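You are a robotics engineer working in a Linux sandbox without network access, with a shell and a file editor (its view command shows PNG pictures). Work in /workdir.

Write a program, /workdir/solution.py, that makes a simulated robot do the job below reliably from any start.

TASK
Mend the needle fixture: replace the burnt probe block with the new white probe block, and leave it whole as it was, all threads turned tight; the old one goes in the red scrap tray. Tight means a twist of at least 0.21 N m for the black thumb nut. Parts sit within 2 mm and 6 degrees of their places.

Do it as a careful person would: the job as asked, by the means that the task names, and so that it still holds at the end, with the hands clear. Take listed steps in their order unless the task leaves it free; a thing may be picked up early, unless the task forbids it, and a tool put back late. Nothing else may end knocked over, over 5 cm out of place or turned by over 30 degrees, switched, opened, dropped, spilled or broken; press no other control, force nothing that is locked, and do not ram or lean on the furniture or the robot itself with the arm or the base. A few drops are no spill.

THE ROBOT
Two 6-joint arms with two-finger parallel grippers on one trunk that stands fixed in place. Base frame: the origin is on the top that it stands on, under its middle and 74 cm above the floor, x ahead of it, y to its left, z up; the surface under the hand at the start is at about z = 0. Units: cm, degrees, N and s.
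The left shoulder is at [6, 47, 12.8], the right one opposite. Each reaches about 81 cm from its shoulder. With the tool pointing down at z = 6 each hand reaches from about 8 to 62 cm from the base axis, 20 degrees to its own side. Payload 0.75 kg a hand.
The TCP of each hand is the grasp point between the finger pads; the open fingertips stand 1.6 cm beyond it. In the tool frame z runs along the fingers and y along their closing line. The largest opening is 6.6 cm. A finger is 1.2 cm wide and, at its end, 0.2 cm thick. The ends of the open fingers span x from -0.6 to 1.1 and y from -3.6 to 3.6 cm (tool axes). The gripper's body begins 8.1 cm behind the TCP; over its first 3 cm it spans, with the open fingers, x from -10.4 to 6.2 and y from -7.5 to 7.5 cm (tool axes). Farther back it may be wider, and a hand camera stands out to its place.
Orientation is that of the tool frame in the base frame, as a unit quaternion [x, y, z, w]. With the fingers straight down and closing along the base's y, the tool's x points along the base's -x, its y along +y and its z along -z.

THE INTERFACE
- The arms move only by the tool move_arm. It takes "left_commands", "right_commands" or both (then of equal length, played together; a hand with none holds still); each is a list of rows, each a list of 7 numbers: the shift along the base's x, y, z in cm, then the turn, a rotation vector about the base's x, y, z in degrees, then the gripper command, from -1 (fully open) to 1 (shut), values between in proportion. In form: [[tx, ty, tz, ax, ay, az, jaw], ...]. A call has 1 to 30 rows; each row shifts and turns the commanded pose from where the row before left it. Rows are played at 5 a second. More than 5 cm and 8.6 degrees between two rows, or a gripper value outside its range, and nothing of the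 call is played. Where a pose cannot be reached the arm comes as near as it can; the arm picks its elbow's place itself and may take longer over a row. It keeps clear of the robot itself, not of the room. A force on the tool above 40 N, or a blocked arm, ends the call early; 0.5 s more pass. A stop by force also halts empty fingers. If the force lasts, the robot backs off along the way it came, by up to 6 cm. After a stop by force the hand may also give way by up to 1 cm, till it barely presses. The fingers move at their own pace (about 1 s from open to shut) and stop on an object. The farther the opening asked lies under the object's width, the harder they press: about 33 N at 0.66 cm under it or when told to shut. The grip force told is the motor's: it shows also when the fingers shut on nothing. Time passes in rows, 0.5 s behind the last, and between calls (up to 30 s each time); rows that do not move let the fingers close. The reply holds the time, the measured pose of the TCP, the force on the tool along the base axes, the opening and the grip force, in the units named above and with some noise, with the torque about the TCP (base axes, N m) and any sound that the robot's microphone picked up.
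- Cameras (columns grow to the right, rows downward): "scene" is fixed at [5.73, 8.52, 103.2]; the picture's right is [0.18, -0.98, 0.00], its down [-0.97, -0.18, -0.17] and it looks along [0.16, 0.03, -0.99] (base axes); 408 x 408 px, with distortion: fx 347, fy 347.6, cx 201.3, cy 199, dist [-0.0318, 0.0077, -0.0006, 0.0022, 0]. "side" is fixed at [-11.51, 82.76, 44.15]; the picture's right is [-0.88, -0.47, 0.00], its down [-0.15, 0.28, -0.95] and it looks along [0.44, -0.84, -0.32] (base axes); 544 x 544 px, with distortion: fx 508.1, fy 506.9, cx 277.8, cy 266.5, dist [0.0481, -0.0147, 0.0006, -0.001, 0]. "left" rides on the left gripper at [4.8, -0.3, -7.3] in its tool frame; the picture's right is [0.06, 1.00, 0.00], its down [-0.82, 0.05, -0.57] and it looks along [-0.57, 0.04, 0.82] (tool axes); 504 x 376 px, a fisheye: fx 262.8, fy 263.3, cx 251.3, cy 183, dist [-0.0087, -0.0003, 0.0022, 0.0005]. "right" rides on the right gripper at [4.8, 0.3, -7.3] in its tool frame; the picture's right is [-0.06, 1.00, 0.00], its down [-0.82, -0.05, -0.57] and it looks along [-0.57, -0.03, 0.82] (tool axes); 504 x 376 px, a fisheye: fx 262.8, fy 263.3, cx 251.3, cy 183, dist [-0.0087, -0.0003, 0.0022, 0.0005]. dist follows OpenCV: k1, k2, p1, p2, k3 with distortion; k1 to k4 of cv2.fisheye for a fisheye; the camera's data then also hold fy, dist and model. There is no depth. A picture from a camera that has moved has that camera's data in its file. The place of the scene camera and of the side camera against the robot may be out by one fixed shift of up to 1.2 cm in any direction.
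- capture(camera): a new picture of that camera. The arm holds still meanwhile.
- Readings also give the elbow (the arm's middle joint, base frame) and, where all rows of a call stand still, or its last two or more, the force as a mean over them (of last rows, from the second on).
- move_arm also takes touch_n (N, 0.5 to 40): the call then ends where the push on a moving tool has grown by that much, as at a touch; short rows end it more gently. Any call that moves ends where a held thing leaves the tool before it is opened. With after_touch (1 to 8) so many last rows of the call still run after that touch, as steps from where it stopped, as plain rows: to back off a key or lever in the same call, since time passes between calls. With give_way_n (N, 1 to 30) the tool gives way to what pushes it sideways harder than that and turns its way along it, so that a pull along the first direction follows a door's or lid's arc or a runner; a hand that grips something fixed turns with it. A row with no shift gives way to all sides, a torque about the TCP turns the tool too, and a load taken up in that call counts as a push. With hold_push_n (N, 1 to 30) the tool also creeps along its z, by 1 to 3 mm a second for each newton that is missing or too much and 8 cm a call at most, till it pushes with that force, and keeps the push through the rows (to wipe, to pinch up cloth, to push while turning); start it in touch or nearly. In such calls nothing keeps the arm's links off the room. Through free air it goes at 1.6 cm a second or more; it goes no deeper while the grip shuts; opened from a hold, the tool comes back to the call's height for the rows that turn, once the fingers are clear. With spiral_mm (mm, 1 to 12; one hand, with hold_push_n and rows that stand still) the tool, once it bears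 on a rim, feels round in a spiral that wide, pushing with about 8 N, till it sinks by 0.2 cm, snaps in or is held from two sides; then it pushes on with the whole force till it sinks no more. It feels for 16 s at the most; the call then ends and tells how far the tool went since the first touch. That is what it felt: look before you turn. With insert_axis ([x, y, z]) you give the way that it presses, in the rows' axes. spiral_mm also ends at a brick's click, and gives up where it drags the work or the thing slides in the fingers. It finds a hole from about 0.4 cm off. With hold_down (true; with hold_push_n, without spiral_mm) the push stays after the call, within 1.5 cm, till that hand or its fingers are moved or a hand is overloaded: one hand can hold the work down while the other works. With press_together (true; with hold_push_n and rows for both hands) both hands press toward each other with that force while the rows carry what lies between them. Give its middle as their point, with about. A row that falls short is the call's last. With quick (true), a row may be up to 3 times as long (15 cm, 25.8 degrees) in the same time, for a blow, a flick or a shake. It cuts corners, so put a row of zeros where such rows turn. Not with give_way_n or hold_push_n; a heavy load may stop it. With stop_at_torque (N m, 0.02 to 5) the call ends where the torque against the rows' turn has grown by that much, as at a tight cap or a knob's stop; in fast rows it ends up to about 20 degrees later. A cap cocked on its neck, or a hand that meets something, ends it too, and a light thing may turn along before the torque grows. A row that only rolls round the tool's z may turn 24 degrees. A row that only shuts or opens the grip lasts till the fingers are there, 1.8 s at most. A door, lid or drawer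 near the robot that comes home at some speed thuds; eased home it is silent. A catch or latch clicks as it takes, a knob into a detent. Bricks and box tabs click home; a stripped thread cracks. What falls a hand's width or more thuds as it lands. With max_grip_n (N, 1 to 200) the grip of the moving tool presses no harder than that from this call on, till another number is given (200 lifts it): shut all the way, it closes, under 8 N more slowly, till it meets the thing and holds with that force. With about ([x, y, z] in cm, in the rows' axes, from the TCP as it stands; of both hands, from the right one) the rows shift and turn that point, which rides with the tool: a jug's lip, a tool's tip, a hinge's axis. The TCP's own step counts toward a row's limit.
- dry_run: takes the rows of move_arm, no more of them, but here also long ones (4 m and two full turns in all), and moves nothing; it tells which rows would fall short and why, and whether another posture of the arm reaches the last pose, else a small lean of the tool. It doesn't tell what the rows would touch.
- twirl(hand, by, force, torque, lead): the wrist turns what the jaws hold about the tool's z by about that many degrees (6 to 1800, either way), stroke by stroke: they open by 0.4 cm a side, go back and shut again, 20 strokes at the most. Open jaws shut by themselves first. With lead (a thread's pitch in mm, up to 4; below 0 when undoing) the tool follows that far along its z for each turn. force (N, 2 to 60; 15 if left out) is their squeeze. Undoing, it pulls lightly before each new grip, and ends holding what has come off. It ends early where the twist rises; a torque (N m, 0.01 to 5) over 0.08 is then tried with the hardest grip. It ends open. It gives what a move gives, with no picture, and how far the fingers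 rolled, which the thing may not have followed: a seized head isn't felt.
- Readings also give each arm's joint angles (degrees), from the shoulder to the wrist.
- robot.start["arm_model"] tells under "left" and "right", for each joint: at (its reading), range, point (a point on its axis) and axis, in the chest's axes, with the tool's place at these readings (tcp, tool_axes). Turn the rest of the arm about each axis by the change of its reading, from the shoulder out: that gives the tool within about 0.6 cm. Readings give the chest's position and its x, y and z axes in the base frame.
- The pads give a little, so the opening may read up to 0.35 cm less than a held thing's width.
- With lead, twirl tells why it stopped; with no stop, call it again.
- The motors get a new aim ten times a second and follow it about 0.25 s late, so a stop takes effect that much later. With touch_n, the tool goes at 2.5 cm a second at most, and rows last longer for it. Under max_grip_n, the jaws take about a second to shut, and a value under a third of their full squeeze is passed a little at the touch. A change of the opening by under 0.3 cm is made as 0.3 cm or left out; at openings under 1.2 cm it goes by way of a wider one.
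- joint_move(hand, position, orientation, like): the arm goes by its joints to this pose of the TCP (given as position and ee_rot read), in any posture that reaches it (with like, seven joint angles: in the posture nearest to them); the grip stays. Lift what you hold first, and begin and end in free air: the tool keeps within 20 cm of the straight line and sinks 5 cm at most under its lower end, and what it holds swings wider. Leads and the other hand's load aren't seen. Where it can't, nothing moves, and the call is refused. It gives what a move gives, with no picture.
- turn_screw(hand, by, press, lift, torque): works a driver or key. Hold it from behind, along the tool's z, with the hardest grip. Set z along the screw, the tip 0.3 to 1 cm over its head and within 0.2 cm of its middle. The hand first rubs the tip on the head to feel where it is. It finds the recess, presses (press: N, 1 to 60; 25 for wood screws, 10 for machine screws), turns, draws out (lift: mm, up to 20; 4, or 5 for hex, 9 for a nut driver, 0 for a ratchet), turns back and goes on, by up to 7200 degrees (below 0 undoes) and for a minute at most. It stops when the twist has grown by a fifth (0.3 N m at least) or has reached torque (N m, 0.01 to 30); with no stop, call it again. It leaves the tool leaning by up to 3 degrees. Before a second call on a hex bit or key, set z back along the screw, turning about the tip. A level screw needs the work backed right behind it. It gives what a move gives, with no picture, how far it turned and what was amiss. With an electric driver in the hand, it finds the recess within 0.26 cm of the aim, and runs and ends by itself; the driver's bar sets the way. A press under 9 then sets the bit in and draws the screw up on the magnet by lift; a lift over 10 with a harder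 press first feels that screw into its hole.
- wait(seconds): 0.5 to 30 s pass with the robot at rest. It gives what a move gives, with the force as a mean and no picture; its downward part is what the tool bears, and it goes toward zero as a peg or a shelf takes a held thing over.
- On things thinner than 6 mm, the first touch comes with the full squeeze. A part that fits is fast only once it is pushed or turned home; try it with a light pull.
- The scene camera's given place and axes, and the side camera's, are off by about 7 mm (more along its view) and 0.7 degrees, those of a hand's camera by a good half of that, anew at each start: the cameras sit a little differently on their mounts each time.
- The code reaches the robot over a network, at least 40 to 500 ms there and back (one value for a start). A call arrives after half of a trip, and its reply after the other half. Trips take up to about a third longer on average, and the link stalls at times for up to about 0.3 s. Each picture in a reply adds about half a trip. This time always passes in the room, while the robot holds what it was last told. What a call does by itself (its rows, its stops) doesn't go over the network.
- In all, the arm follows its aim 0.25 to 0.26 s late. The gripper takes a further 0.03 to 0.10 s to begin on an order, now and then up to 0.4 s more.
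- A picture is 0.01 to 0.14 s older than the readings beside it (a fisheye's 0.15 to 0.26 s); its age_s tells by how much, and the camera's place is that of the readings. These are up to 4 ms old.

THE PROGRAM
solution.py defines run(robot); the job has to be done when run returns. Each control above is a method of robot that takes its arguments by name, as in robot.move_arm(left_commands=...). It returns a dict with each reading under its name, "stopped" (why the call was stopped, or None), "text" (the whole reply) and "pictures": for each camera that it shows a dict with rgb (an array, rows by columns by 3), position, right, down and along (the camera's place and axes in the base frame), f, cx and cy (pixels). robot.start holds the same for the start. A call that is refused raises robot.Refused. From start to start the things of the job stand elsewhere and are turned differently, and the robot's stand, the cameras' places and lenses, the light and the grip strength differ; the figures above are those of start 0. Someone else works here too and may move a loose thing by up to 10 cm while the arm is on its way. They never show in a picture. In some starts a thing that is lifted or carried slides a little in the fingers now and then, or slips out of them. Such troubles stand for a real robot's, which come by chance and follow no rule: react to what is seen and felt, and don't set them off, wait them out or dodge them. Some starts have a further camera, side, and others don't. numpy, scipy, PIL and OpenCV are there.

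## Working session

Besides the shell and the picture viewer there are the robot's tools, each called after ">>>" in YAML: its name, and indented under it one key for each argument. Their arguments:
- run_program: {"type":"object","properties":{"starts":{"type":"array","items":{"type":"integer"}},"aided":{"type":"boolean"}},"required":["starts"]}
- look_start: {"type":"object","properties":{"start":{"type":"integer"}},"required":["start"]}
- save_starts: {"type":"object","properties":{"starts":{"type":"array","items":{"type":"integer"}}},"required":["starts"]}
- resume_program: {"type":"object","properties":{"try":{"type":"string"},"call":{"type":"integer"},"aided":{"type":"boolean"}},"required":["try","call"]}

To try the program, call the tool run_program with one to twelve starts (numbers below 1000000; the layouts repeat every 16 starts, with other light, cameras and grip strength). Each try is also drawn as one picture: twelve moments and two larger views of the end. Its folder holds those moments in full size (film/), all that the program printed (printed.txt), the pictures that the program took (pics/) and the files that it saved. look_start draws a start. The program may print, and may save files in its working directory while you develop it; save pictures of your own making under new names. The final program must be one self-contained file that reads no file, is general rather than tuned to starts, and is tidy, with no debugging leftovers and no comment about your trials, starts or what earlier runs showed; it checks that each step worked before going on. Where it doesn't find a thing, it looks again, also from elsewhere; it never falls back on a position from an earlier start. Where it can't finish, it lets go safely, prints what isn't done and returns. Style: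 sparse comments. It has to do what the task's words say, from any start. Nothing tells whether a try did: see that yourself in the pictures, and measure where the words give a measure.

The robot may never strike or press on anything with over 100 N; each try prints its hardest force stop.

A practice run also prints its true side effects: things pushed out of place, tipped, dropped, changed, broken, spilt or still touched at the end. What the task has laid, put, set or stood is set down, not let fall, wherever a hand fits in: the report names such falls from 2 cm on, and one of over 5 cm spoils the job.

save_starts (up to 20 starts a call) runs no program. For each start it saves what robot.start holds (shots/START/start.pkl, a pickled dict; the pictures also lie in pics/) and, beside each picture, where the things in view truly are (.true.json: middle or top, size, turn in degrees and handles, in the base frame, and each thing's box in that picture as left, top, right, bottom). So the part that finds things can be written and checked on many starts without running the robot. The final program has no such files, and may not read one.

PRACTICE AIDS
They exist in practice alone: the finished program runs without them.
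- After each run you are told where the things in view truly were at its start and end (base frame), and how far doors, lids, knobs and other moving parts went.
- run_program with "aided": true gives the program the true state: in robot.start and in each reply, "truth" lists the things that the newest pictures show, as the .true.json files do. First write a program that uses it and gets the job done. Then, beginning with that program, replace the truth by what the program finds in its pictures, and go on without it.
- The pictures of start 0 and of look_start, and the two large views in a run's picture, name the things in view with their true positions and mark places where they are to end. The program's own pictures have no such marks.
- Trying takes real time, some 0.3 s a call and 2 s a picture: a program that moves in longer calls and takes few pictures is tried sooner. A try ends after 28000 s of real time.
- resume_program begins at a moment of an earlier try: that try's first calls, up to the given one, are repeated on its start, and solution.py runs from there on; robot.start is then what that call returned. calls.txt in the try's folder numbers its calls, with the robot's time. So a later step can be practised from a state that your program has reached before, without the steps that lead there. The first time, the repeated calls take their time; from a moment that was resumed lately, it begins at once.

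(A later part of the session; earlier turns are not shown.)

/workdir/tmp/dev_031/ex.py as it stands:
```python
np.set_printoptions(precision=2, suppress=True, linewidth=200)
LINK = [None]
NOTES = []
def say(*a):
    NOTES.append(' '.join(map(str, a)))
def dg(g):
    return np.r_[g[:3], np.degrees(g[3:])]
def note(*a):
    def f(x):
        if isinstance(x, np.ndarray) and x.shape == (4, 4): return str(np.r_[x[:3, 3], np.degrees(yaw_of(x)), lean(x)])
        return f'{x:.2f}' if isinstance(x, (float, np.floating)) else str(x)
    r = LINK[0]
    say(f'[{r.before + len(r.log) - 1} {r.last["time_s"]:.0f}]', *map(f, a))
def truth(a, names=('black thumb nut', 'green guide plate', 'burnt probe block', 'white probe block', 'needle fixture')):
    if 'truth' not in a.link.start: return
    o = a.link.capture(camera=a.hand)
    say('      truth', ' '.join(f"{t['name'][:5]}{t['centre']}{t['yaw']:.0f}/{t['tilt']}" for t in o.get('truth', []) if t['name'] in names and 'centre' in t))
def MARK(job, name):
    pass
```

```bash
cd /workdir && cat mk.sh && wc -l dev/*.py && cat dev/job.py
```

```text
#!/bin/bash
cd /workdir; (echo "import cv2"; cat dev/base.py dev/kin.py dev/vis.py dev/parts.py dev/find.py dev/arm.py dev/job.py dev/ex.py dev/main.py) > solution.py
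[ -n "$1" ] && sed -i "s|^RESUME = None|RESUME = '$1'|" solution.py
python3 -c "import solution" ; date
    17 dev/an1.py
   251 dev/arm.py
    32 dev/base.py
    57 dev/dbg.py
    27 dev/dims2.py
    29 dev/e1.py
    61 dev/e10.py
    58 dev/e2.py
    41 dev/e3.py
    28 dev/e4.py
    48 dev/e5.py
    24 dev/e6.py
    31 dev/e7.py
    28 dev/e8.py
    64 dev/e9.py
    19 dev/ex.py
   129 dev/find.py
    25 dev/fing.py
    71 dev/fing2.py
    44 dev/fixba.py
    10 dev/head.py
   933 dev/job.py
   110 dev/kin.py
    72 dev/main.py
    11 dev/off.py
   103 dev/parts.py
    31 dev/replay.py
    26 dev/rp.py
    10 dev/sub.py
    21 dev/t.py
    24 dev/tail.py
   234 dev/vis.py
  2669 total
TRAVEL = 0.75
# twists as read, which takes in up to 0.09 N m of the wrist's friction
TIGHT, FIRM = 0.32, 0.36
MAST_BERTH = 16
WORKPLACE, FARTHEST = np.array([22, 0]), 44


class Stuck(Exception):
    """The job can't be finished."""


class Part:
    """A part that is 'seated' in the fixture, 'held', 'lying' about, 'lost' or 'scrapped'."""

    def __init__(self, name, shape, pattern, tint, seat, size, hold, across):
        """`size` is half its length, half its width and its height; it is gripped `hold` above its foot."""
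        self.name, self.shape, self.pattern, self.tint, self.seat = name, shape, pattern, tint, seat
        self.size, self.hold, self.across = np.array(size), hold, across
        self.round = size[0] == size[1]
        self.state, self.pose, self.turn, self.measured, self.home = 'seated', None, 0.0, False, None

    def endwise(self, turn=None):
        return not self.round and abs(np.sin(self.turn if turn is None else turn)) > 0.5

    def width(self, turn=None):
        """The opening that the fingers read when they grip it with this turn."""
        return self.across + 2 * (self.size[0] - self.size[1]) * self.endwise(turn)

    def gape(self, turn=None):
        return min(OPENING, self.width(turn) + (1.2 if self.round else 1.5))

    def box(self):
        return level(self.pose), *self.size[:2], self.pose[2, 3] + self.size @ np.abs(self.pose[2, :3])

    def outline(self):
        return np.array([[x, y, 0] for x in np.linspace(-1, 1, int(self.size[0]) + 1) for y in (-1, 1)]) * self.size

    def has_its_colour(self, view, T):
        a = turns(360, 15)
        ring = np.c_[np.cos(a), np.sin(a)]
        ring = ring if self.round else ring / np.abs(ring).max(1)[:, None]
        rim = np.c_[ring * (self.size[:2] - 0.25), np.full(len(a), NUT_HEIGHT if self.round else BLOCK_HEIGHT)]
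        return self.tint(colours(view, view.project(apply(T, rim)))).mean() > 0.2


def hand_points(width):
    """Points on the outside of the fingers and the gripper's body, in the tool frame; the +y side comes first."""
    w = width / 2
    finger = [[x, w + y, z] for x1, y, z in ((0.7, 0.3, 1.6), (1, 0.75, 0.5), (1.2, 1.2, -0.6), (1.5, 1.75, -1.5),
                                             (1.8, 2.3, -2.5), (2.4, 4.2, -4)) for x in (-x1, x1)]
    body = [[x, 7.5, -8.1] for x in (-10.4, -6, -2, 2, 6.2)] + [[x, y, -8.1] for x in (-10.4, 7.5) for y in (0, 3.7)]
    side = np.array(finger + body)
    return np.vstack([side, side * [1, -1, 1]])


def outside(P, box):
    """How far points lie beside and above an upright box."""
    pose, half_x, half_y, height = box
    Q = apply(inv(pose), P)
    return np.linalg.norm(np.maximum(np.abs(Q[..., :2]) - [half_x, half_y], 0), axis=-1), P[..., 2] - height


def room(P, boxes):
    """Least distance between the boxes and each set of points."""
    gaps = (outside(P, box) for box in boxes)
    return np.min([np.hypot(beside, np.maximum(above, 0)).min(-1) for beside, above in gaps], axis=0)


def perched(T):
    """Whether a part with this pose lies on something other than the table alone."""
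    return T[2, 3] > 0.9 or lean(T) > 4


def placed(points, spots, yaw):
    return spots[:, None] + points @ rot([0, 0, yaw]).T


class Job:
    def __init__(self, link):
        self.link = link
        self.arms = [Arm(link, hand) for hand in ('left', 'right')]
        self.arm = None
        top, pocket = flat(0, 0, BASE_TOP, 0), flat(0, 0, POCKET_FLOOR, 0)
        studs = [flat(x, 0, NUT_SEAT, 0) for x in (-STUD_X, STUD_X)]
        self.nuts = [Part('thumb nut', nut_shape(), NUT_PATTERN, black, stud, (1.5, 1.5, 1.6), 2.2, 2.87)
                     for stud in studs]
        self.plate = Part('guide plate', add_plate(Shape(), 0), PLATE_PATTERN, green, top, (10, 2.7, 2.6), 2.4, 5.35)
        self.old = Part('burnt block', block_shape(), BURNT_PATTERN, brown, pocket, (1.8, 1.3, 4.1), 3.3, 2.5)
        self.new = Part('white block', block_shape(), WHITE_PATTERN, cream, pocket, (1.8, 1.3, 4.1), 3.3, 2.5)
        self.new.state = 'lost'
        self.parts = self.nuts + [self.plate, self.old, self.new]
        self.fixture = self.tray = self.table = None
        self.scene_shift = np.zeros(3)
        self.undisturbed, self.loosened = set(), False

    # Moving about

    def obstacles(self, but=None):
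        boxes = [(np.eye(4), 4.5, 4.5, 9), (np.eye(4), 2.5, 2.5, 100)]
        if self.fixture is not None:
            boxes += [(level(self.fixture), 11, 5.2, 3.3), (level(self.fixture), 10.3, 2.7, 8)]
        if self.tray is not None and but != 'tray':
            boxes.append((self.tray, 6.5, 5, 4.5 if self.old.state == 'scrapped' else 2.8))
        return boxes + [part.box() for part in self.parts if part.state == 'lying' and part is not but]

    def clear_height(self, T):
        """The least height at which the hand and its load pass over everything at this place."""
        arm = self.arm
        points = hand_points(arm.width)
        if arm.held:
            points = np.vstack([points, apply(arm.in_hand, arm.held.outline())])
        P = apply(T, points)
        rises = [1.8 - P[:, 2].min()]
        for box in self.obstacles()[2:]:
            beside, above = outside(P, box)
            rises += list(1.0 - above[beside < 2])
        return T[2, 3] + max(rises)

    def travel(self, goal):
        """Goes to a pose over the things on the table and round the camera mast."""
        arm = self.arm
        goal, here = arm.within_reach(goal), arm.pose

        def outward(T):
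            T = arm.eased(T, 20, max(12 - T[2, 3], 0))
            T[:2, 3] *= max(1, MAST_BERTH / np.linalg.norm(T[:2, 3]))
            return T

        path = [here] + arm.line(goal, 2.5)
        if np.linalg.norm(gap(goal, here) * [1, 1, 0, 0, 0, 15]) > 5:
            path = [here] + stepped([here] + [outward(T) for T in path[1:]] + [goal])
        need = np.array([max(T[2, 3], self.clear_height(T)) for T in path])
        xy = np.array([T[:2, 3] for T in path])
        heights = (need - 1.5 * np.linalg.norm(xy[:, None] - xy, axis=2)).max(1)
        path = stepped([here] + [raised(T, z - T[2, 3]) for T, z in zip(path, heights)] + [goal])
        if path:
            arm.follow(path)

    def look_from(self, p, roll=0):
        self.travel(self.arm.eased(self.arm.facing(p, roll)))
        return Sight(self.arm)

    def park(self):
        if self.arm:
            self.travel(self.arm.facing([28, self.arm.side * 43, 17]))
        self.arm = None

    def use(self, arm):
        if self.arm not in (None, arm):
            self.park()
        self.arm = arm
        return arm

    def nearest(self, T):
        return min(self.arms, key=lambda arm: arm.distance(T[:3, 3]))

    # Looking

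    def scene(self):
        """Takes the hands out of the way and looks from above."""
        self.park()
        view = View(self.link.capture(camera='scene')['pictures']['scene'])
        return view, flat(*self.scene_shift, 0) @ view.given

    def scene_search(self, view, eye, part):
        bare = BareTable(view, eye)
        found = search(view, eye, part.pattern, WORKPLACE, 42, keep=8)
        found = [(T, score, bare.around(T[:3, 3], 4.5)) for T, score in found]
        found = [f for f in found if part is self.plate or (f[2] > 0.3 and not self.taken(f[0], part))]
        return [f[0] for f in sorted(found, key=lambda f: -f[1] - 0.5 * f[2])]

    def sweep(self, pattern):
        """Yields what the hands' cameras find of a pattern, all over the table."""
        for x, y in ((24, 27), (22, 9), (10, 21), (22, -9), (24, -27), (10, -21)):
            self.use(self.nearest(flat(x, y, 0, 0)))
            sight = self.look_from([x, y, 17])
            found = search(sight.view, sight.eye, pattern, np.array([x, y]), 14, sight.mask, 1)
            yield from (T for T, score in found if score > 0.4)

    def spot(self, pattern, name, picture):
        found = search(*picture, pattern, WORKPLACE, 42)
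        pose = found[0][0] if found else next(self.sweep(pattern), None)
        if pose is None:
            raise Snag(f'the {name} is not to be seen')
        return pose

    def taken(self, T, part):
        """Whether something else is known to stand at this place."""
        return any(outside(T[:3, 3], box)[0] < 0.3 for box in self.obstacles(part))

    def survey(self):
        for arm in self.arms:
            self.use(arm)
            view = View(self.link.start['pictures'][arm.hand])
            if not arm.calibrate(view) and not arm.calibrate(self.look_from([24, arm.side * 30, 17]).view):
                raise Snag(f'the {arm.hand} camera does not show the fingers')
        view, eye = self.scene()
        self.fixture = self.spot(SHUT_PATTERN, 'fixture', (view, eye))
        self.tray = self.spot(TRAY_PATTERN, 'scrap tray', (view, eye))
        from_above = self.fixture
        for arm in sorted(self.arms, key=lambda arm: -arm.distance(self.fixture[:3, 3])):
            self.use(arm)
            self.study_fixture()
        beliefs = [(arm.anchor, arm.cov[6:, 6:]) for arm in self.arms]
        if np.hypot(*(beliefs[0][0] - beliefs[1][0])[:2]) < 4:
            for arm, belief in zip(self.arms, beliefs[::-1]):
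                arm.agree(*belief)
            self.fixture = flat(*self.arm.anchor[:2], 0, self.arm.anchor[2])
        shift = np.r_[self.fixture[:2, 3] - from_above[:2, 3], 0]
        if np.linalg.norm(shift) < 4:
            self.scene_shift = self.scene_shift + shift
            self.tray, eye = flat(*shift, 0) @ self.tray, flat(*shift, 0) @ eye
        self.table = BareTable(view, eye)
        for T in self.scene_search(view, eye, self.new)[:1]:
            self.new.pose, self.new.state = T, 'lying'
        note('survey', self.fixture, self.tray, self.new.pose, self.scene_shift)

    def study_fixture(self):
        """Looks at the fixture from a few places, which also shows how the arm's readings are off."""
        arm, seen = self.arm, 0
        for back, z, roll in ((3, 16, 0), (10, 12, 25), (6, 19, -30), (0, 14, 70)):
            p = self.fixture[:3, 3]
            way = arm.bearing(p)
            seen += self.see_fixture(self.look_from([p[0] - back * np.cos(way), p[1] - back * np.sin(way), z], roll))
            if seen == 2:
                return
        if not seen:
            self.fixture = self.alike(self.spot(self.fixture_patterns()[0], 'fixture', self.scene()))
            self.use(arm)
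            raise Snag('the fixture was not where it was expected')

    def fixture_patterns(self):
        return {'seated': [SHUT_PATTERN], 'lost': [OPEN_PATTERN, SHUT_PATTERN]}.get(self.plate.state, [OPEN_PATTERN])

    def occluders(self, sight):
        arm = sight.arm
        return [(arm.held.shape, inv(arm.mount) @ arm.in_hand)] if arm.held else []

    def alike(self, T):
        """The fixture looks much the same turned half round; this picks the way it is known to stand."""
        return min((T, T @ flat(0, 0, 0, np.pi)), key=lambda T: abs(wrap(yaw_of(T) - yaw_of(self.fixture))))

    def see_fixture(self, sight):
        arm, shut = sight.arm, self.plate.state in ('seated', 'lost')
        known, others = arm.cov is not None, self.occluders(sight)
        sigma = [0.7, 0.7, 0.1, 0.004, 0.004, 0.05] if known else [2, 2, 2, 0.08, 0.08, 0.1]

        def guesses():
            hand = flat(*arm.pose[:2, 3], 0, 0)
            for play in (0, 0.08, -0.08) if known else ():
                yield hand @ flat(0, 0, 0, play) @ inv(hand) @ self.fixture
            for pattern in self.fixture_patterns():
                for T, _ in search(sight.view, sight.eye, pattern, self.fixture[:2, 3], 13, sight.mask, 2):
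                    yield self.alike(T)

        fits = []
        for guess in guesses():
            T = inv(sight.eye) @ guess
            shape = fixture_shape(shut, self.plate.state == 'lost')
            f = locate(sight.view, shape, T, sigma, sight.mask, others, 22 if known else 30)
            if shut and self.loosened:
                f = fit(sight.view, fixture_shape(shut, True), T, sigma, sight.mask, others, (5, 3, 2, 2), start=f.pose)
            if f.share > 0.65 and f.count > (40 if known else 80):
                fits.append(f)
                if f.share > 0.8:
                    break
            note('SEE POOR', f.count, f.share)
        if fits:
            f = max(fits, key=lambda f: f.count * f.share)
            arm.learn(f.pose, arm.hand in self.undisturbed)
            self.undisturbed.add(arm.hand)
            self.fixture = sight.eye @ f.pose
            note('see', f.count, f.share, self.fixture, f.spread[:3])
        return bool(fits)

    def look_at_fixture(self):
        sight = Sight(self.arm)
        if self.arm.held:
            self.see_held(sight)
        if not self.see_fixture(sight):
            raise Snag('the fixture is not in sight')
        return sight

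    def see_held(self, sight):
        """Measures how the load sits in the fingers."""
        arm, part = sight.arm, sight.arm.held
        guess, pivot = inv(arm.mount) @ arm.in_hand, (part.hold - 1) * Z
        axes = [1, 0, 2, 4, 3, 5] if part.endwise() else range(6)
        sigma = np.take([0.4, 0.2, 0.4, 0.001, 0.06 if part is self.plate else 0.001, 0.004], axes)
        f = locate(sight.view, part.shape, guess, sigma, sight.mask, reach=16, pivot=pivot)
        if f.share < 0.8:
            sigma = np.take([0.6, 0.1, 0.6, 0.01, 0.2, 0.01], axes)
            tipped = locate(sight.view, part.shape, guess, sigma, sight.mask, reach=24, pivot=pivot)
            note('tipped', f.share, tipped.share)
            f = tipped if tipped.share > f.share + 0.1 and tipped.count > f.count else f
        note('held', f.count, f.share, dg(gap(inv(arm.mount @ f.pose), downward([0, 0, part.hold], part.turn))))
        if f.share < 0.5 or lean(arm.mount @ f.pose) > 20 or abs(apply(arm.mount @ f.pose, pivot)[1]) > 0.25:
            raise Snag(f'the {part.name} has shifted in the fingers')
        arm.in_hand = arm.mount @ f.pose

    def see_seated(self, sight, part, rises):
        """Where a part sits against its seat on the fixture, or None where it isn't seen there."""
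< truncated lines 341-619 >
...nd), 0.15) > 0.65:
            self.table.block(spot[:2, 3], 5)
            raise Snag(f'something is in the way of the {part.name}')
        self.let_go('lying')
        if not self.see_loose(Sight(arm), part):
            part.state = 'lost'
            raise Snag(f'the {part.name} is not where it was put')

    def lay_down(self):
        """Sets the load down by touch alone."""
        part = self.arm.held
        goal = self.free_spot(part, [self.arm]) @ downward([0, 0, part.hold], part.turn)
        self.travel(raised(goal, 4))
        self.sink(goal, 0)
        self.let_go('lost')

    # The steps of the job

    def over_seat(self, part, rise, roll=None):
        """Brings the hand over a part's seat and looks at the fixture."""
        arm = self.arm
        if roll is None:
            part.turn = min(turns(360, 180), key=lambda turn: abs(arm.roll(self.fixture @ downward([0, 0, 0], turn))))
        for z in (13.5, part.seat[2, 3] + part.hold + rise):
            p = apply(self.fixture, [part.seat[0, 3], 0, z])
            self.travel(downward(p, yaw_of(self.fixture) + part.turn) if roll is None else arm.facing(p, roll))
            if z == 13.5 and not self.see_fixture(Sight(arm)):
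                self.study_fixture()
                raise Snag('the fixture was not in sight')
        return self.look_at_fixture()

    def centre_on(self, nut, offset):
        arm = self.arm
        goal = downward(apply(self.fixture @ nut.seat, offset + nut.hold * Z), heading(arm.pose))
        arm.settle(goal, 0.12, 0.25, 0.9, 3)
        arm.relax()
        note('centre', dg(gap(arm.pose, goal)), np.degrees(arm.slack))

    def see_nut(self, nut, about=None):
        rises = (0, 0.4, 0.8) if about is None else (about, about - 0.25, about + 0.25)
        offset = self.see_seated(self.look_at_fixture(), nut, rises)
        if offset is None:
            raise Snag('the nut is not to be seen on its stud')
        return offset

    def turn_nut(self, nut, to, force=25, **options):
        self.undisturbed.clear()
        self.loosened = True
        stopped = self.arm.stroke(to, 0, max_grip_n=force, **options)
        note('turned', stopped, self.arm.force, self.arm.twist, self.arm.width, np.degrees(self.arm.joints[5]))
        if not self.arm.grips(nut):
            raise Snag('the fingers missed the nut')
        return stopped

    def wind_back(self, nut, to):
        """Lets the nut go and turns the hand back, high enough to pass over the needles."""
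        arm = self.arm
        arm.move(downward(arm.pose[:3, 3] + 1.1 * Z, heading(arm.pose)), 0.6, width=nut.gape())
        arm.stroke(to)

    def unscrew(self, nut):
        if nut.state == 'seated':
            arm = self.use(self.nearest(self.fixture @ nut.seat))
            arm.grip(nut.gape())
            self.over_seat(nut, 2.6, -ROLL)
            offset, free = self.see_nut(nut), 0
            if nut.home is None:
                nut.home = min(offset[2], 0.1)
            for _ in range(16):
                self.centre_on(nut, offset)
                self.turn_nut(nut, ROLL)
                free += ramp(offset[2] - nut.home, TRAVEL - 0.3, TRAVEL - 0.05)
                if free > 1.8:
                    break
                self.wind_back(nut, -ROLL)
                offset = self.see_nut(nut, offset[2] + 0.1)
            else:
                raise Snag('the nut does not come undone')
            self.lift_out(nut, 1.8)
        self.set_aside(nut)

    def lift_out(self, part, by):
        arm = self.arm
        self.hold(part)
        self.undisturbed.clear()
        if not arm.draw_up(arm.pose, by, 13):
            arm.held, part.state = None, 'seated'
            raise Snag(f'the {part.name} is still fast')
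        self.see_held(Sight(arm))

    def set_aside(self, part):
        if part.state == 'held':
            self.put(self.free_spot(part, [self.arm]))

    def take_out(self, part, by):
        arm = self.use(self.nearest(self.fixture))
        arm.grip(part.gape())
        self.over_seat(part, 2.2)
        for rise in (1.2, 0):
            arm.settle(self.fixture @ part.seat @ downward([0, 0, part.hold + rise], part.turn), 0.1, 0.2, 1, 4)
            if rise:
                self.look_at_fixture()
        self.close_on(part)
        self.lift_out(part, by)

    def remove_plate(self):
        if self.plate.state == 'seated':
            self.take_out(self.plate, 5.4)
        self.set_aside(self.plate)

    def tray_spot(self, arm):
        """The best pose in the tray for the burnt block from this arm, or None."""
        options = []
        for x in np.linspace(-2.7, 2.7, 5):
            for y in (-1.3, 0, 1.3):
                for turn in turns(360, 90):
                    T = self.tray @ downward([x, y, self.old.hold + 0.4], turn)
                    space = room(apply(T, hand_points(self.old.gape())), self.obstacles('tray'))
                    clear = space > 1 and T[0, 3] + arm.side * T[1, 3] > 0
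                    if clear and arm.reaches(T[:3, 3] + 5 * Z) and abs(arm.roll(T)) < 2.6:
                        cost = np.hypot(x, 2 * y) + 0.5 * abs(arm.roll(T) - arm.roll(arm.pose))
                        options.append((cost + 2 * max(4 - space, 0) + 2 * arm.cramp(T[:3, 3] + 4 * Z), T))
        return min(options, key=lambda o: o[0])[1] if options else None

    def over_tray(self, height):
        goal = self.tray_spot(self.arm)
        if goal is None:
            raise Snag('the tray is out of reach')
        return raised(goal, height - goal[2, 3])

    def study_tray(self):
        """Looks at the tray from one place after another until its ends and its sides are measured."""
        arm = self.arm
        for height, back, turn in ((11, 3, 0), (14, 0, 0.7), (14, 4, 0), (14, 0, -0.7), (17, 0, 0)):
            T = arm.eased(self.over_tray(height) @ flat(back, 0, 0, turn))
            if room(apply(T, hand_points(arm.width)), self.obstacles()) > 2 and abs(arm.roll(T)) < 2.8:
                self.travel(T)
                if self.see_tray():
                    return
        raise Snag('the ends of the tray are not to be seen')

    def scrap_old(self):
        part = self.old
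        if part.state == 'scrapped':
            return
        if part.state == 'seated':
            self.take_out(part, 2.7)
        first = self.arm or self.nearest(self.tray)
        arm = first if self.tray_spot(first) is not None else self.nearest(self.tray)
        self.take(part, arm)
        for _ in range(3):
            self.study_tray()
            goal, before = self.over_tray(7.8), self.tray
            self.travel(goal)
            arm.settle(goal, 0.4, 0.6, 2, 2)
            sure = self.see_tray() or np.hypot(*gap(self.tray, before)[:2]) < 1.5
            if sure and np.all(np.abs(apply(inv(self.tray), arm.pose[:3, 3])[:2]) < [3.4, 1.9]):
                break
        else:
            raise Snag('the hand did not come to rest over the tray')
        goal = level(arm.pose @ arm.in_hand) @ inv(arm.in_hand)
        arm.move(raised(goal, 1.8), 0.8)
        if self.sink(goal, 0.4) > 0.8:
            raise Snag('the burnt block did not reach the floor of the tray')
        self.let_go('scrapped')
        if not self.see_scrapped(Sight(arm)):
            part.state = 'lost'
            raise Snag('the burnt block is not to be seen in the tray')

    def seat_goal(self, part, rise):
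        """The hand's pose that holds the load this far above its seat."""
        arm = self.arm
        target = self.fixture @ part.seat @ flat(0, 0, rise, 0)
        if part.round:
            return target @ flat(0, 0, 0, yaw_of(inv(target) @ arm.pose @ arm.in_hand)) @ inv(arm.in_hand)
        goals = [target @ flat(0, 0, 0, a) @ inv(arm.in_hand) for a in turns(360, 180)]
        if part is self.plate and abs(arm.roll(goals[0])) < 2.8:
            return goals[0]
        return min(goals, key=lambda T: abs(arm.roll(T)))

    def misfit(self, part):
        """How far the load's lower end lies beside its seat, and how far above."""
        P = inv(self.fixture @ part.seat) @ self.arm.pose @ self.arm.in_hand
        ends = np.array([[k * (0 if part.round else 0.88 * part.size[0]), 0, 0] for k in (-1, 1)])
        there = apply(P, ends * np.sign(P[0, 0]))
        return np.linalg.norm((there - ends)[:, :2], axis=1).max(), P[2, 3]

    def line_up(self, part, rise, off):
        arm = self.arm
        for _ in range(6):
            goal = self.seat_goal(part, rise)
            arm.settle(goal, 0.6 * off, 0.2, 0.45 if part is self.plate else 0.9, 3)
            if part is self.plate:
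                self.see_held(Sight(arm))
            else:
                self.look_at_fixture()
            beside, above = self.misfit(part)
            note('line up', beside, above, dg(gap(arm.pose, self.seat_goal(part, rise))))
            if beside < off and abs(above - rise) < 0.3:
                return

    def insert(self, part, entry, rest):
        """Lowers the load onto its seat, which it meets at the height `entry` and where it stops at `rest`."""
        arm = self.arm
        for _ in range(4):
            self.line_up(part, entry + 0.35, 0.1)
            self.undisturbed.clear()
            left = self.sink(self.seat_goal(part, 0), rest, 0.14)
            truth(arm)
            if left < 0.3:
                return
            arm.move(self.seat_goal(part, entry + 0.8), 0.7)
        raise Snag(f'the {part.name} does not go onto its seat')

    def check_seated(self, part):
        offset = self.see_seated(self.look_at_fixture(), part, (0, 0.5, 1.0))
        if offset is None or offset[2] > 0.22:
            raise Snag(f'the {part.name} does not sit home')

    def sits_home(self, part):
        self.use(self.nearest(self.fixture)).grip(part.gape())
        offset = self.see_seated(self.over_seat(part, 4), part, (0, 0.5, 1.0))
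        return offset is not None and offset[2] < 0.15

    def fit_new(self):
        part = self.new
        if part.state == 'seated':
            if self.sits_home(part):
                return
            self.take_out(part, 2.7)
        self.take(part, self.nearest(self.fixture))
        self.travel(self.seat_goal(part, 5))
        self.look_at_fixture()
        self.line_up(part, 3.2, 0.3)
        self.insert(part, BASE_TOP - POCKET_FLOOR, 0)
        self.let_go('seated')
        self.check_seated(part)

    def fit_plate(self):
        part = self.plate
        if part.state == 'seated':
            if self.sits_home(part):
                return
            self.take_out(part, 5.4)
        self.take(part, self.nearest(self.fixture))
        # the plate hides the fixture once it is over it
        self.travel(self.fixture @ flat(0, -7.5, 0, 0) @ inv(self.fixture) @ self.seat_goal(part, 5.2))
        self.look_at_fixture()
        self.travel(self.seat_goal(part, 5.2))
        self.insert(part, STUD_TOP - BASE_TOP, 0)
        self.let_go('seated')
        self.check_seated(part)

    def tighten(self, nut, near):
        """One clockwise stroke, in small steps from where the twist rises; tells the greatest twist read."""
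        arm, peak = self.arm, 0
        force = 200 if near else 25
        while arm.wrist > 8 - ROLL and self.turn_nut(nut, -ROLL, force, step=10 if near else 23, stop_at_torque=0.12):
            for k in range(9):
                if arm.width < nut.width() - 0.22:
                    return 0
                if arm.wrist < -ROLL or (k > 2 and peak < 0.15):
                    break
                self.turn_nut(nut, arm.wrist - 5, 200, step=2.5)
                peak = max(peak, arm.twist)
                if peak > FIRM:
                    break
            if peak > 0.15:
                break
        return peak

    def screw_on(self, nut):
        arm = self.nearest(self.fixture @ nut.seat)
        if nut.state == 'seated':
            self.use(arm).grip(nut.gape())
            self.over_seat(nut, 2.6, ROLL)
        else:
            self.take(nut, arm)
            self.travel(arm.facing(apply(self.fixture @ nut.seat, [0, 0, nut.hold + 4]), ROLL))
            self.look_at_fixture()
            self.insert(nut, STUD_TOP - NUT_SEAT, TRAVEL)
            arm.held, nut.state = None, 'seated'
            if np.hypot(*arm.in_hand[:2, 3]) < 0.25 and lean(arm.in_hand) < 3:
                self.turn_nut(nut, -ROLL)
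            self.wind_back(nut, ROLL)
        offset = self.see_nut(nut)
        for _ in range(14):
            self.centre_on(nut, offset)
            peak = self.tighten(nut, offset[2] < 0.2)
            truth(arm)
            self.wind_back(nut, ROLL)
            offset = self.see_nut(nut, max(offset[2] - 0.1, 0))
            if peak > TIGHT and offset[2] > 0.28:
                self.unscrew(nut)
                raise Snag('the nut seized before it was down')
            if peak > TIGHT:
                print(f'nut tightened to {peak:.2f} N m as read')
                return
        raise Snag('the nut does not come tight')

    def fetch_new(self):
        self.bring_near(self.new, self.nearest(self.fixture))

    def steps(self):
        return ([('find the fixture and the tray', self.survey), ('find the white block', self.fetch_new)]
                + [('undo a nut', self.unscrew, nut) for nut in self.nuts]
                + [('lift the plate off', self.remove_plate), ('scrap the burnt block', self.scrap_old),
                   ('fit the white block', self.fit_new), ('put the plate back', self.fit_plate)]
                + [('tighten a nut', self.screw_on, nut) for nut in self.nuts])

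    # When something goes wrong

    def recover(self):
        """Gets the hand clear and finds out what became of its load."""
        arm = self.arm
        if arm is None:
            return
        part = arm.held
        if part and not arm.grips(part):
            arm.held, part.state, part.pose = None, 'lost', level(arm.pose @ arm.in_hand)
            self.undisturbed.clear()
        if not arm.held and arm.jaw > 0.9:
            arm.grip(max(arm.width + 1.2, 4))
        arm.move(downward([*arm.pose[:2, 3], max(arm.pose[2, 3], 12)], heading(arm.pose)), 1.0)
        if arm.held:
            try:
                self.see_held(Sight(arm))
            except Snag:
                self.lay_down()
        for part in self.parts:
            if part.state == 'lost' and part.pose is not None:
                self.find(part)

    def attempt(self, step, *args):
        for tries in range(6):
            try:
                if tries:
                    self.recover()
                step(*args)
                return True
            except (Snag, self.link.Refused) as snag:
                print(snag)
                note('SNAG', snag)
                truth(self.arm or self.arms[0])
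            except Stuck as stuck:
                print(stuck)
                break
        return False

    def withdraw(self):
        if self.arm and self.arm.held:
            self.lay_down()
        self.park()
```

```bash
cd /workdir && sed -n 275,610p dev/job.py
```

```text
    def look_at_fixture(self):
        sight = Sight(self.arm)
        if self.arm.held:
            self.see_held(sight)
        if not self.see_fixture(sight):
            raise Snag('the fixture is not in sight')
        return sight

    def see_held(self, sight):
        """Measures how the load sits in the fingers."""
        arm, part = sight.arm, sight.arm.held
        guess, pivot = inv(arm.mount) @ arm.in_hand, (part.hold - 1) * Z
        axes = [1, 0, 2, 4, 3, 5] if part.endwise() else range(6)
        sigma = np.take([0.4, 0.2, 0.4, 0.001, 0.06 if part is self.plate else 0.001, 0.004], axes)
        f = locate(sight.view, part.shape, guess, sigma, sight.mask, reach=16, pivot=pivot)
        if f.share < 0.8:
            sigma = np.take([0.6, 0.1, 0.6, 0.01, 0.2, 0.01], axes)
            tipped = locate(sight.view, part.shape, guess, sigma, sight.mask, reach=24, pivot=pivot)
            note('tipped', f.share, tipped.share)
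            f = tipped if tipped.share > f.share + 0.1 and tipped.count > f.count else f
        note('held', f.count, f.share, dg(gap(inv(arm.mount @ f.pose), downward([0, 0, part.hold], part.turn))))
        if f.share < 0.5 or lean(arm.mount @ f.pose) > 20 or abs(apply(arm.mount @ f.pose, pivot)[1]) > 0.25:
            raise Snag(f'the {part.name} has shifted in the fingers')
        arm.in_hand = arm.mount @ f.pose

    def see_seated(self, sight, part, rises):
        """Where a part sits against its seat on the fixture, or None where it isn't seen there."""
        seat = inv(sight.eye) @ self.fixture @ part.seat
        sigma = [0.12, 0.12, 1.5, 0.002, 0.002, 0.002] if part.round else [0.15, 0.15, 1.5, 0.02, 0.02, 0.02]
        starts = [seat @ flat(0, 0, z, 0) for z in rises]
        fits = [fit(sight.view, part.shape, seat, sigma, sight.mask, reaches=(6, 4, 3, 2, 2), start=T) for T in starts]
        if max(f.share for f in fits) < 0.7:
            sigma[:3] = 0.4, 0.4, 0.15
            fits += [locate(sight.view, part.shape, T, sigma, sight.mask, reach=14) for T in starts]
        f = max(fits, key=lambda f: f.count * f.share)
        note('seated', f.count, f.share, dg(gap(inv(seat) @ f.pose, np.eye(4))))
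        return (inv(seat) @ f.pose)[:3, 3] if f.share > 0.55 and f.count > 20 else None

    def fit_small(self, sight, part):
        """A nut or a block that stands on the table."""
        view, eye = sight.view, sight.eye
        found = search(view, eye, part.pattern, part.pose[:2, 3], 14, sight.mask, 4)
        found.sort(key=lambda c: 0.01 * np.linalg.norm(c[0][:2, 3] - part.pose[:2, 3]) - c[1])
        sigma = [1.5, 1.5, 0.4, 0.025, 0.025, 0.01 if part.round else 0.3]
        for T in [part.pose] * part.measured + [T for T, _ in found]:
            if self.taken(T, part):
                continue
            fits = []
            for turn in [0] if part.round or T is part.pose else turns(180, 22.5):
                guess = flat(*T[:2, 3], 0, yaw_of(part.pose) + turn)
                fits.append(locate(view, part.shape, inv(eye) @ guess, sigma, sight.mask, reach=16))
                if fits[-1].share > 0.9:
                    break
            f = max(fits, key=lambda f: f.share * f.count)
            note('small', part.name, f.count, f.share, eye @ f.pose)
            if f.share > 0.7 and f.count > 30 and part.has_its_colour(view, f.pose):
                return f
        return None

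    def fit_loose_plate(self, sight):
        """The plate on the table or, after a slip, slanting on top of other things."""
        view, eye, plate = sight.view, sight.eye, self.plate
        slants = [(0, 0), (0, 0.14), (0, -0.14), (0, 0.3), (0, -0.3), (0.35, 0), (-0.35, 0)]

        def guesses():
            if plate.measured:
                yield plate.pose
            for rise in (0, 3, 5.5, 1.5, 7):
                pattern = PLATE_HEIGHT + rise, *plate.pattern[1:]
                for T, _ in search(view, eye, pattern, plate.pose[:2, 3], 14, sight.mask, 2):
                    T = flat(*T[:2, 3], rise, yaw_of(plate.pose) + wrap(2 * (yaw_of(T) - yaw_of(plate.pose))) / 2)
                    for slant in slants if rise else slants[:1]:
                        yield T @ nudge(np.array([0, 0, 0, *slant, 0]), PLATE_HEIGHT * Z)

        best = None
        for T in guesses():
            sigma = [1.5, 1.5, 1, 0.2, 0.15, 0.3] if perched(T) else [1.5, 1.5, 0.4, 0.025, 0.025, 0.3]
            f = locate(view, plate.shape, inv(eye) @ T, sigma, sight.mask, reach=16, pivot=PLATE_HEIGHT * Z)
            least = best.share if best else 0.82 if perched(eye @ f.pose) else 0.7
            # a plate on its back fits as one that is sunk into the table
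            if f.count > 60 and f.share > least and (eye @ f.pose)[2, 3] > -0.8:
                best = f
                note('plate', f.count, f.share, eye @ f.pose)
                if f.share > 0.85:
                    break
        return best

    def see_loose(self, sight, part):
        """Looks for a part round where it was last known, and updates its pose."""
        f = self.fit_loose_plate(sight) if part is self.plate else self.fit_small(sight, part)
        if f:
            part.pose, part.state, part.measured = sight.eye @ f.pose, 'lying', True
            if part is not self.plate or not perched(part.pose):
                part.pose = raised(level(part.pose), part.pose[2, 3])
        return bool(f)

    def see_scrapped(self, sight):
        found = search(sight.view, sight.eye, SCRAP_PATTERN, self.tray[:2, 3], 5, sight.mask, 2)
        note('scrapped?', [(apply(inv(self.tray), T[:3, 3]), score) for T, score in found])
        return any(score > 0.5 and outside(T[:3, 3], (self.tray, 4.9, 3.4, 0))[0] == 0 for T, score in found)

    def find(self, part):
        """Looks for a part from ever farther away."""
        part.state, last = 'lost', part.pose
        seat = self.fixture @ part.seat
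        if part is not self.plate and last is not None and np.hypot(*gap(last, seat)[:2]) < 3:
            self.use(self.nearest(seat)).grip(OPENING)
            if self.see_seated(self.over_seat(part, 4, 0 if part.round else None), part, (0, 0.4, 0.8)) is not None:
                part.state = 'seated'
                return

        def guesses():
            if last is not None:
                yield from ((last, roll) for roll in (0, 120, -120))
            yield from ((T, 0) for T in self.scene_search(*self.scene(), part)[:3])
            yield from ((T, 0) for T in self.sweep(part.pattern) if part is self.plate or not self.taken(T, part))

        for T, roll in guesses():
            if T[0, 3] > FARTHEST:
                continue
            self.use(self.arm if self.arm and self.arm.reaches(T[:3, 3]) else self.nearest(T))
            sight = self.look_from([*T[:2, 3], 18 if part is self.plate else 15], roll)
            if part is self.old and outside(T[:3, 3], (self.tray, 6.5, 5, 0))[0] < 4 and self.see_scrapped(sight):
                part.state = 'scrapped'
                return
            part.pose, part.measured = T, False
            if self.see_loose(sight, part):
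                return
            part.pose = last
        raise Snag(f'the {part.name} is not to be seen')

    def see_tray(self):
        """Updates the tray's pose; tells whether its ends were in sight as well as its sides."""
        arm = self.arm
        sight = Sight(arm)
        self.see_held(sight)
        found = [T for T, _ in search(sight.view, sight.eye, TRAY_PATTERN, self.tray[:2, 3], 13, sight.mask, 1)]
        sigma = [2, 2, 0.4, 0.02, 0.02, 0.2]
        for T in [self.tray] + found + [pose_of(self.tray[:3, :3], T[:3, 3]) for T in found]:
            f = locate(sight.view, tray_shape(), inv(sight.eye) @ T, sigma, sight.mask, self.occluders(sight), 40)
            note('tray', f.count, f.share, sight.eye @ f.pose, f.spread[:2])
            if f.share > 0.75 and f.count > 30:
                self.tray = level(sight.eye @ f.pose)
                return f.spread[:2].max() < 0.5
        self.tray = self.spot(TRAY_PATTERN, 'scrap tray', self.scene())
        self.use(arm)
        raise Snag('the tray was not where it was expected')

    # Taking up and setting down

    def free_spot(self, part, arms):
        """A pose on the bare table for the part, where these arms have room to grip it."""
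        here = self.arm.pose @ self.arm.in_hand
        spots = np.array([[x, y, 0] for x in np.arange(4, 40, 1.0) for y in np.arange(-38, 38, 1.0)])
        spots = spots[np.all([arm.reaches(spots + 12 * Z) & (arm.distance(spots) > 24) for arm in arms], 0)]
        boxes, best = self.obstacles(), (np.inf, None)
        cost = 0.1 * np.linalg.norm(spots[:, :2] - here[:2, 3], axis=1)
        cost += np.maximum(spots[:, 0] - self.fixture[0, 3] + 3, 0)
        cost += np.maximum(MAST_BERTH - np.linalg.norm(spots, axis=1), 0) + 2 * self.arm.cramp(spots + 11 * Z)
        if len(arms) == 1:
            cost += 10 * np.all([arm.distance(spots) < 60 for arm in self.arms], 0)
        hand = apply(downward([0, 0, part.hold], part.turn), hand_points(part.gape() + 0.6))
        for turn in np.radians(np.arange(-90, 91, 15)):
            yaw = yaw_of(here) + turn
            foot = placed(part.outline(), spots, yaw)
            wide = placed(part.outline() * (1 + 2.5 / part.size) * [1, 1, 0], spots, yaw)
            space = np.minimum(room(foot, boxes), room(placed(hand, spots, yaw), boxes) + 0.5)
            roll = np.abs(wrap(yaw + part.turn - self.arm.bearing(spots)))
            total = cost + abs(turn) + 3 * np.maximum(4.5 - space, 0) ** 2 + 25 * (1 - self.table.at(wide).mean(1))
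            total[(space < 1) | (roll > 2.4)] = np.inf
            if total.min() < best[0]:
                best = total.min(), flat(*spots[total.argmin()], yaw)
        if best[1] is None:
            raise Stuck(f'there is no room on the table for the {part.name}')
        note('spot', part.name, best[0], best[1])
        return best[1]

    def grasp(self, arm, part):
        """The turn, opening and pose of the hand for taking a part off the table, or None where this arm can't."""
        if not arm.reaches(part.pose[:3, 3] + 7 * Z):
            return None
        p = part.pose[:3, 3]
        toward = -arm.shoulder @ (p[:2] - arm.shoulder) / arm.distance(p) ** 2
        if np.linalg.norm(arm.shoulder + np.clip(toward, 0, 1) * (p[:2] - arm.shoulder)) < 8:
            return None
        options, boxes, as_now = [], self.obstacles(part), heading(arm.pose) - yaw_of(part.pose)
        choices = part.turn + turns(360, 180 if part is self.plate else 90)
        for turn in as_now + turns(360, 30) if part.round else choices:
            T, gape = part.pose @ downward([0, 0, part.hold], turn), part.gape(turn)
            sides = np.minimum(room(apply(T, hand_points(gape)).reshape(2, -1, 3), boxes), 1.2)
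            play = (gape - part.width(turn)) / 2 - 0.35
            T = T @ flat(0, np.clip((sides[0] - sides[1]) / 2, -play, play), 0, 0)
            space = room(apply(T, hand_points(gape)), boxes)
            cost = abs(arm.roll(T) - arm.roll(arm.pose)) + 2 * max(2 - space, 0) + 20 * max(0.4 - space, 0)
            cost += 6 * part.endwise(turn) + 20 * (part is self.plate and turn != part.turn)
            if abs(arm.roll(T)) < 2.85:
                options.append((cost, turn, min(OPENING, gape + 0.7 * (space > 1)), T))
        return min(options, key=lambda o: o[0])[1:]

    def close_on(self, part):
        self.arm.grip(0, max_grip_n=30)
        if not self.arm.grips(part):
            raise Snag(f'the fingers missed the {part.name}')
        self.hold(part)

    def hold(self, part):
        if part.round:
            part.turn = 0.0
        self.arm.held, self.arm.in_hand, part.state = part, inv(downward([0, 0, part.hold], part.turn)), 'held'

    def pick(self, part):
        arm = self.arm
        stages = [(12.5 - part.hold, 2.5), (part.size[2] + 2.3 - part.hold, 0.35), (0, 0.25)]

        def aim():
            grasp = self.grasp(arm, part)
            if grasp is None:
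                raise Snag(f'the {part.name} is out of reach')
            part.turn, opening, goal = grasp
            return opening, arm.eased(goal @ flat(0, 0, -stages[stage][0], 0), 0 if stage else 4)

        stage = 0
        for _ in range(9):
            opening, goal = aim()
            if stage < 2 and abs(arm.width - opening) > 0.35:
                arm.grip(opening)
            if stage == 0 or np.hypot(*gap(goal, arm.pose)[:2]) > 1.5:
                self.travel(goal)
            if stage:
                arm.settle(goal, 0.15, 0.15 if stage == 2 else 0.4, 1.5, 3)
            if not self.see_loose(Sight(arm), part):
                part.state = 'lost'
                raise Snag(f'the {part.name} is not where it was')
            e = gap(aim()[1], arm.pose)
            miss = np.hypot(*e[:2]) + (0 if part.round else 2 * abs(e[5]))
            if miss < stages[stage][1]:
                stage += 1
            elif miss > 0.8:
                stage = min(stage, 1)
            if stage == len(stages):
                break
        else:
            raise Snag(f'the hand did not come to rest at the {part.name}')
        self.close_on(part)
        if part is self.plate and perched(part.pose):
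            bottom = part.box()[3] - PLATE_HEIGHT
            arm.move(raised(level(part.pose), bottom) @ inv(arm.in_hand), 0.4)
            self.lift_out(part, max(STUD_TOP + 1.8 - bottom, 0.9))
        else:
            arm.move(raised(arm.pose, 2), 0.7)
            self.see_held(Sight(arm))

    def bring_near(self, part, arm):
        """Has the other hand pass a part over by way of the table, where it is too far off for this one."""
        if part.state == 'lost':
            self.find(part)
        if part.state == 'lying' and self.grasp(arm, part) is None:
            self.use(next(other for other in self.arms if other is not arm))
            self.pick(part)
        if part.state == 'held' and arm.held is not part:
            self.put(self.free_spot(part, self.arms))

    def take(self, part, arm):
        self.bring_near(part, arm)
        if part.state != 'held':
            self.use(arm)
            self.pick(part)
        if part is self.new and part.endwise():
            self.put(self.free_spot(part, [arm]))
            self.pick(part)

    def sink(self, goal, rest, wiggle=0.0):
        """Lowers the load in light steps, circling a little where it stalls; tells how far above `rest` it stays."""
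        arm = self.arm
        above, stalls, step = arm.pose[2, 3] - goal[2, 3], 0, 0.75
        while stalls < 4:
            depth = max(above - (0.45 if stalls else step), rest - 0.4)
            path = arm.line(raised(goal, depth), 0.3)
            if stalls and wiggle:
                end, r = path[-1], wiggle * stalls
                path += [flat(r * np.cos(a), r * np.sin(a), 0, 0) @ end for a in turns(450, 45)] + [end, end]
            arm.follow(path, False)
            was, above = above, arm.pose[2, 3] - goal[2, 3]
            note('sink', stalls, depth, dg(gap(arm.pose, goal)), arm.force)
            if above < rest + 0.22 and depth < rest - 0.2:
                break
            stalls, step = (stalls + 1, 0.75) if above > (was + depth) / 2 - 0.03 else (0, 1.0)
        return above - rest

    def let_go(self, state):
        arm, part = self.arm, self.arm.held
        part.pose, part.state, part.measured = level(arm.pose @ arm.in_hand), state, True
        arm.held, start = None, arm.pose
        arm.grip(part.gape())
        # a finger that brushes the part can catch on it
        for aside, pull in ((0, 9), (0.3, 9), (-0.3, 9), (0, 20)):
            if arm.draw_up(start @ flat(0, aside, 0, 0), part.size[2] + 3.2 - part.hold, pull):
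                return
        raise Snag(f'the fingers do not come clear of the {part.name}')

    def put(self, spot):
        arm, part = self.arm, self.arm.held
        self.travel(raised(spot, 2.5) @ inv(arm.in_hand))
        self.see_held(Sight(arm))
        arm.settle(raised(spot, 1) @ inv(arm.in_hand), 0.4, 0.5, 1.5, 2)
        if self.sink(spot @ inv(arm.in_hand), 0.15) > 0.65:
            self.table.block(spot[:2, 3], 5)
            raise Snag(f'something is in the way of the {part.name}')
        self.let_go('lying')
        if not self.see_loose(Sight(arm), part):
            part.state = 'lost'
            raise Snag(f'the {part.name} is not where it was put')

    def lay_down(self):
        """Sets the load down by touch alone."""
        part = self.arm.held
        goal = self.free_spot(part, [self.arm]) @ downward([0, 0, part.hold], part.turn)
        self.travel(raised(goal, 4))
        self.sink(goal, 0)
        self.let_go('lost')

    # The steps of the job

    def over_seat(self, part, rise, roll=None):
        """Brings the hand over a part's seat and looks at the fixture."""
        arm = self.arm
        if roll is None:
            part.turn = min(turns(360, 180), key=lambda turn: abs(arm.roll(self.fixture @ downward([0, 0, 0], turn))))
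        for z in (13.5, part.seat[2, 3] + part.hold + rise):
            p = apply(self.fixture, [part.seat[0, 3], 0, z])
            self.travel(downward(p, yaw_of(self.fixture) + part.turn) if roll is None else arm.facing(p, roll))
            if z == 13.5 and not self.see_fixture(Sight(arm)):
                self.study_fixture()
                raise Snag('the fixture was not in sight')
        return self.look_at_fixture()
```

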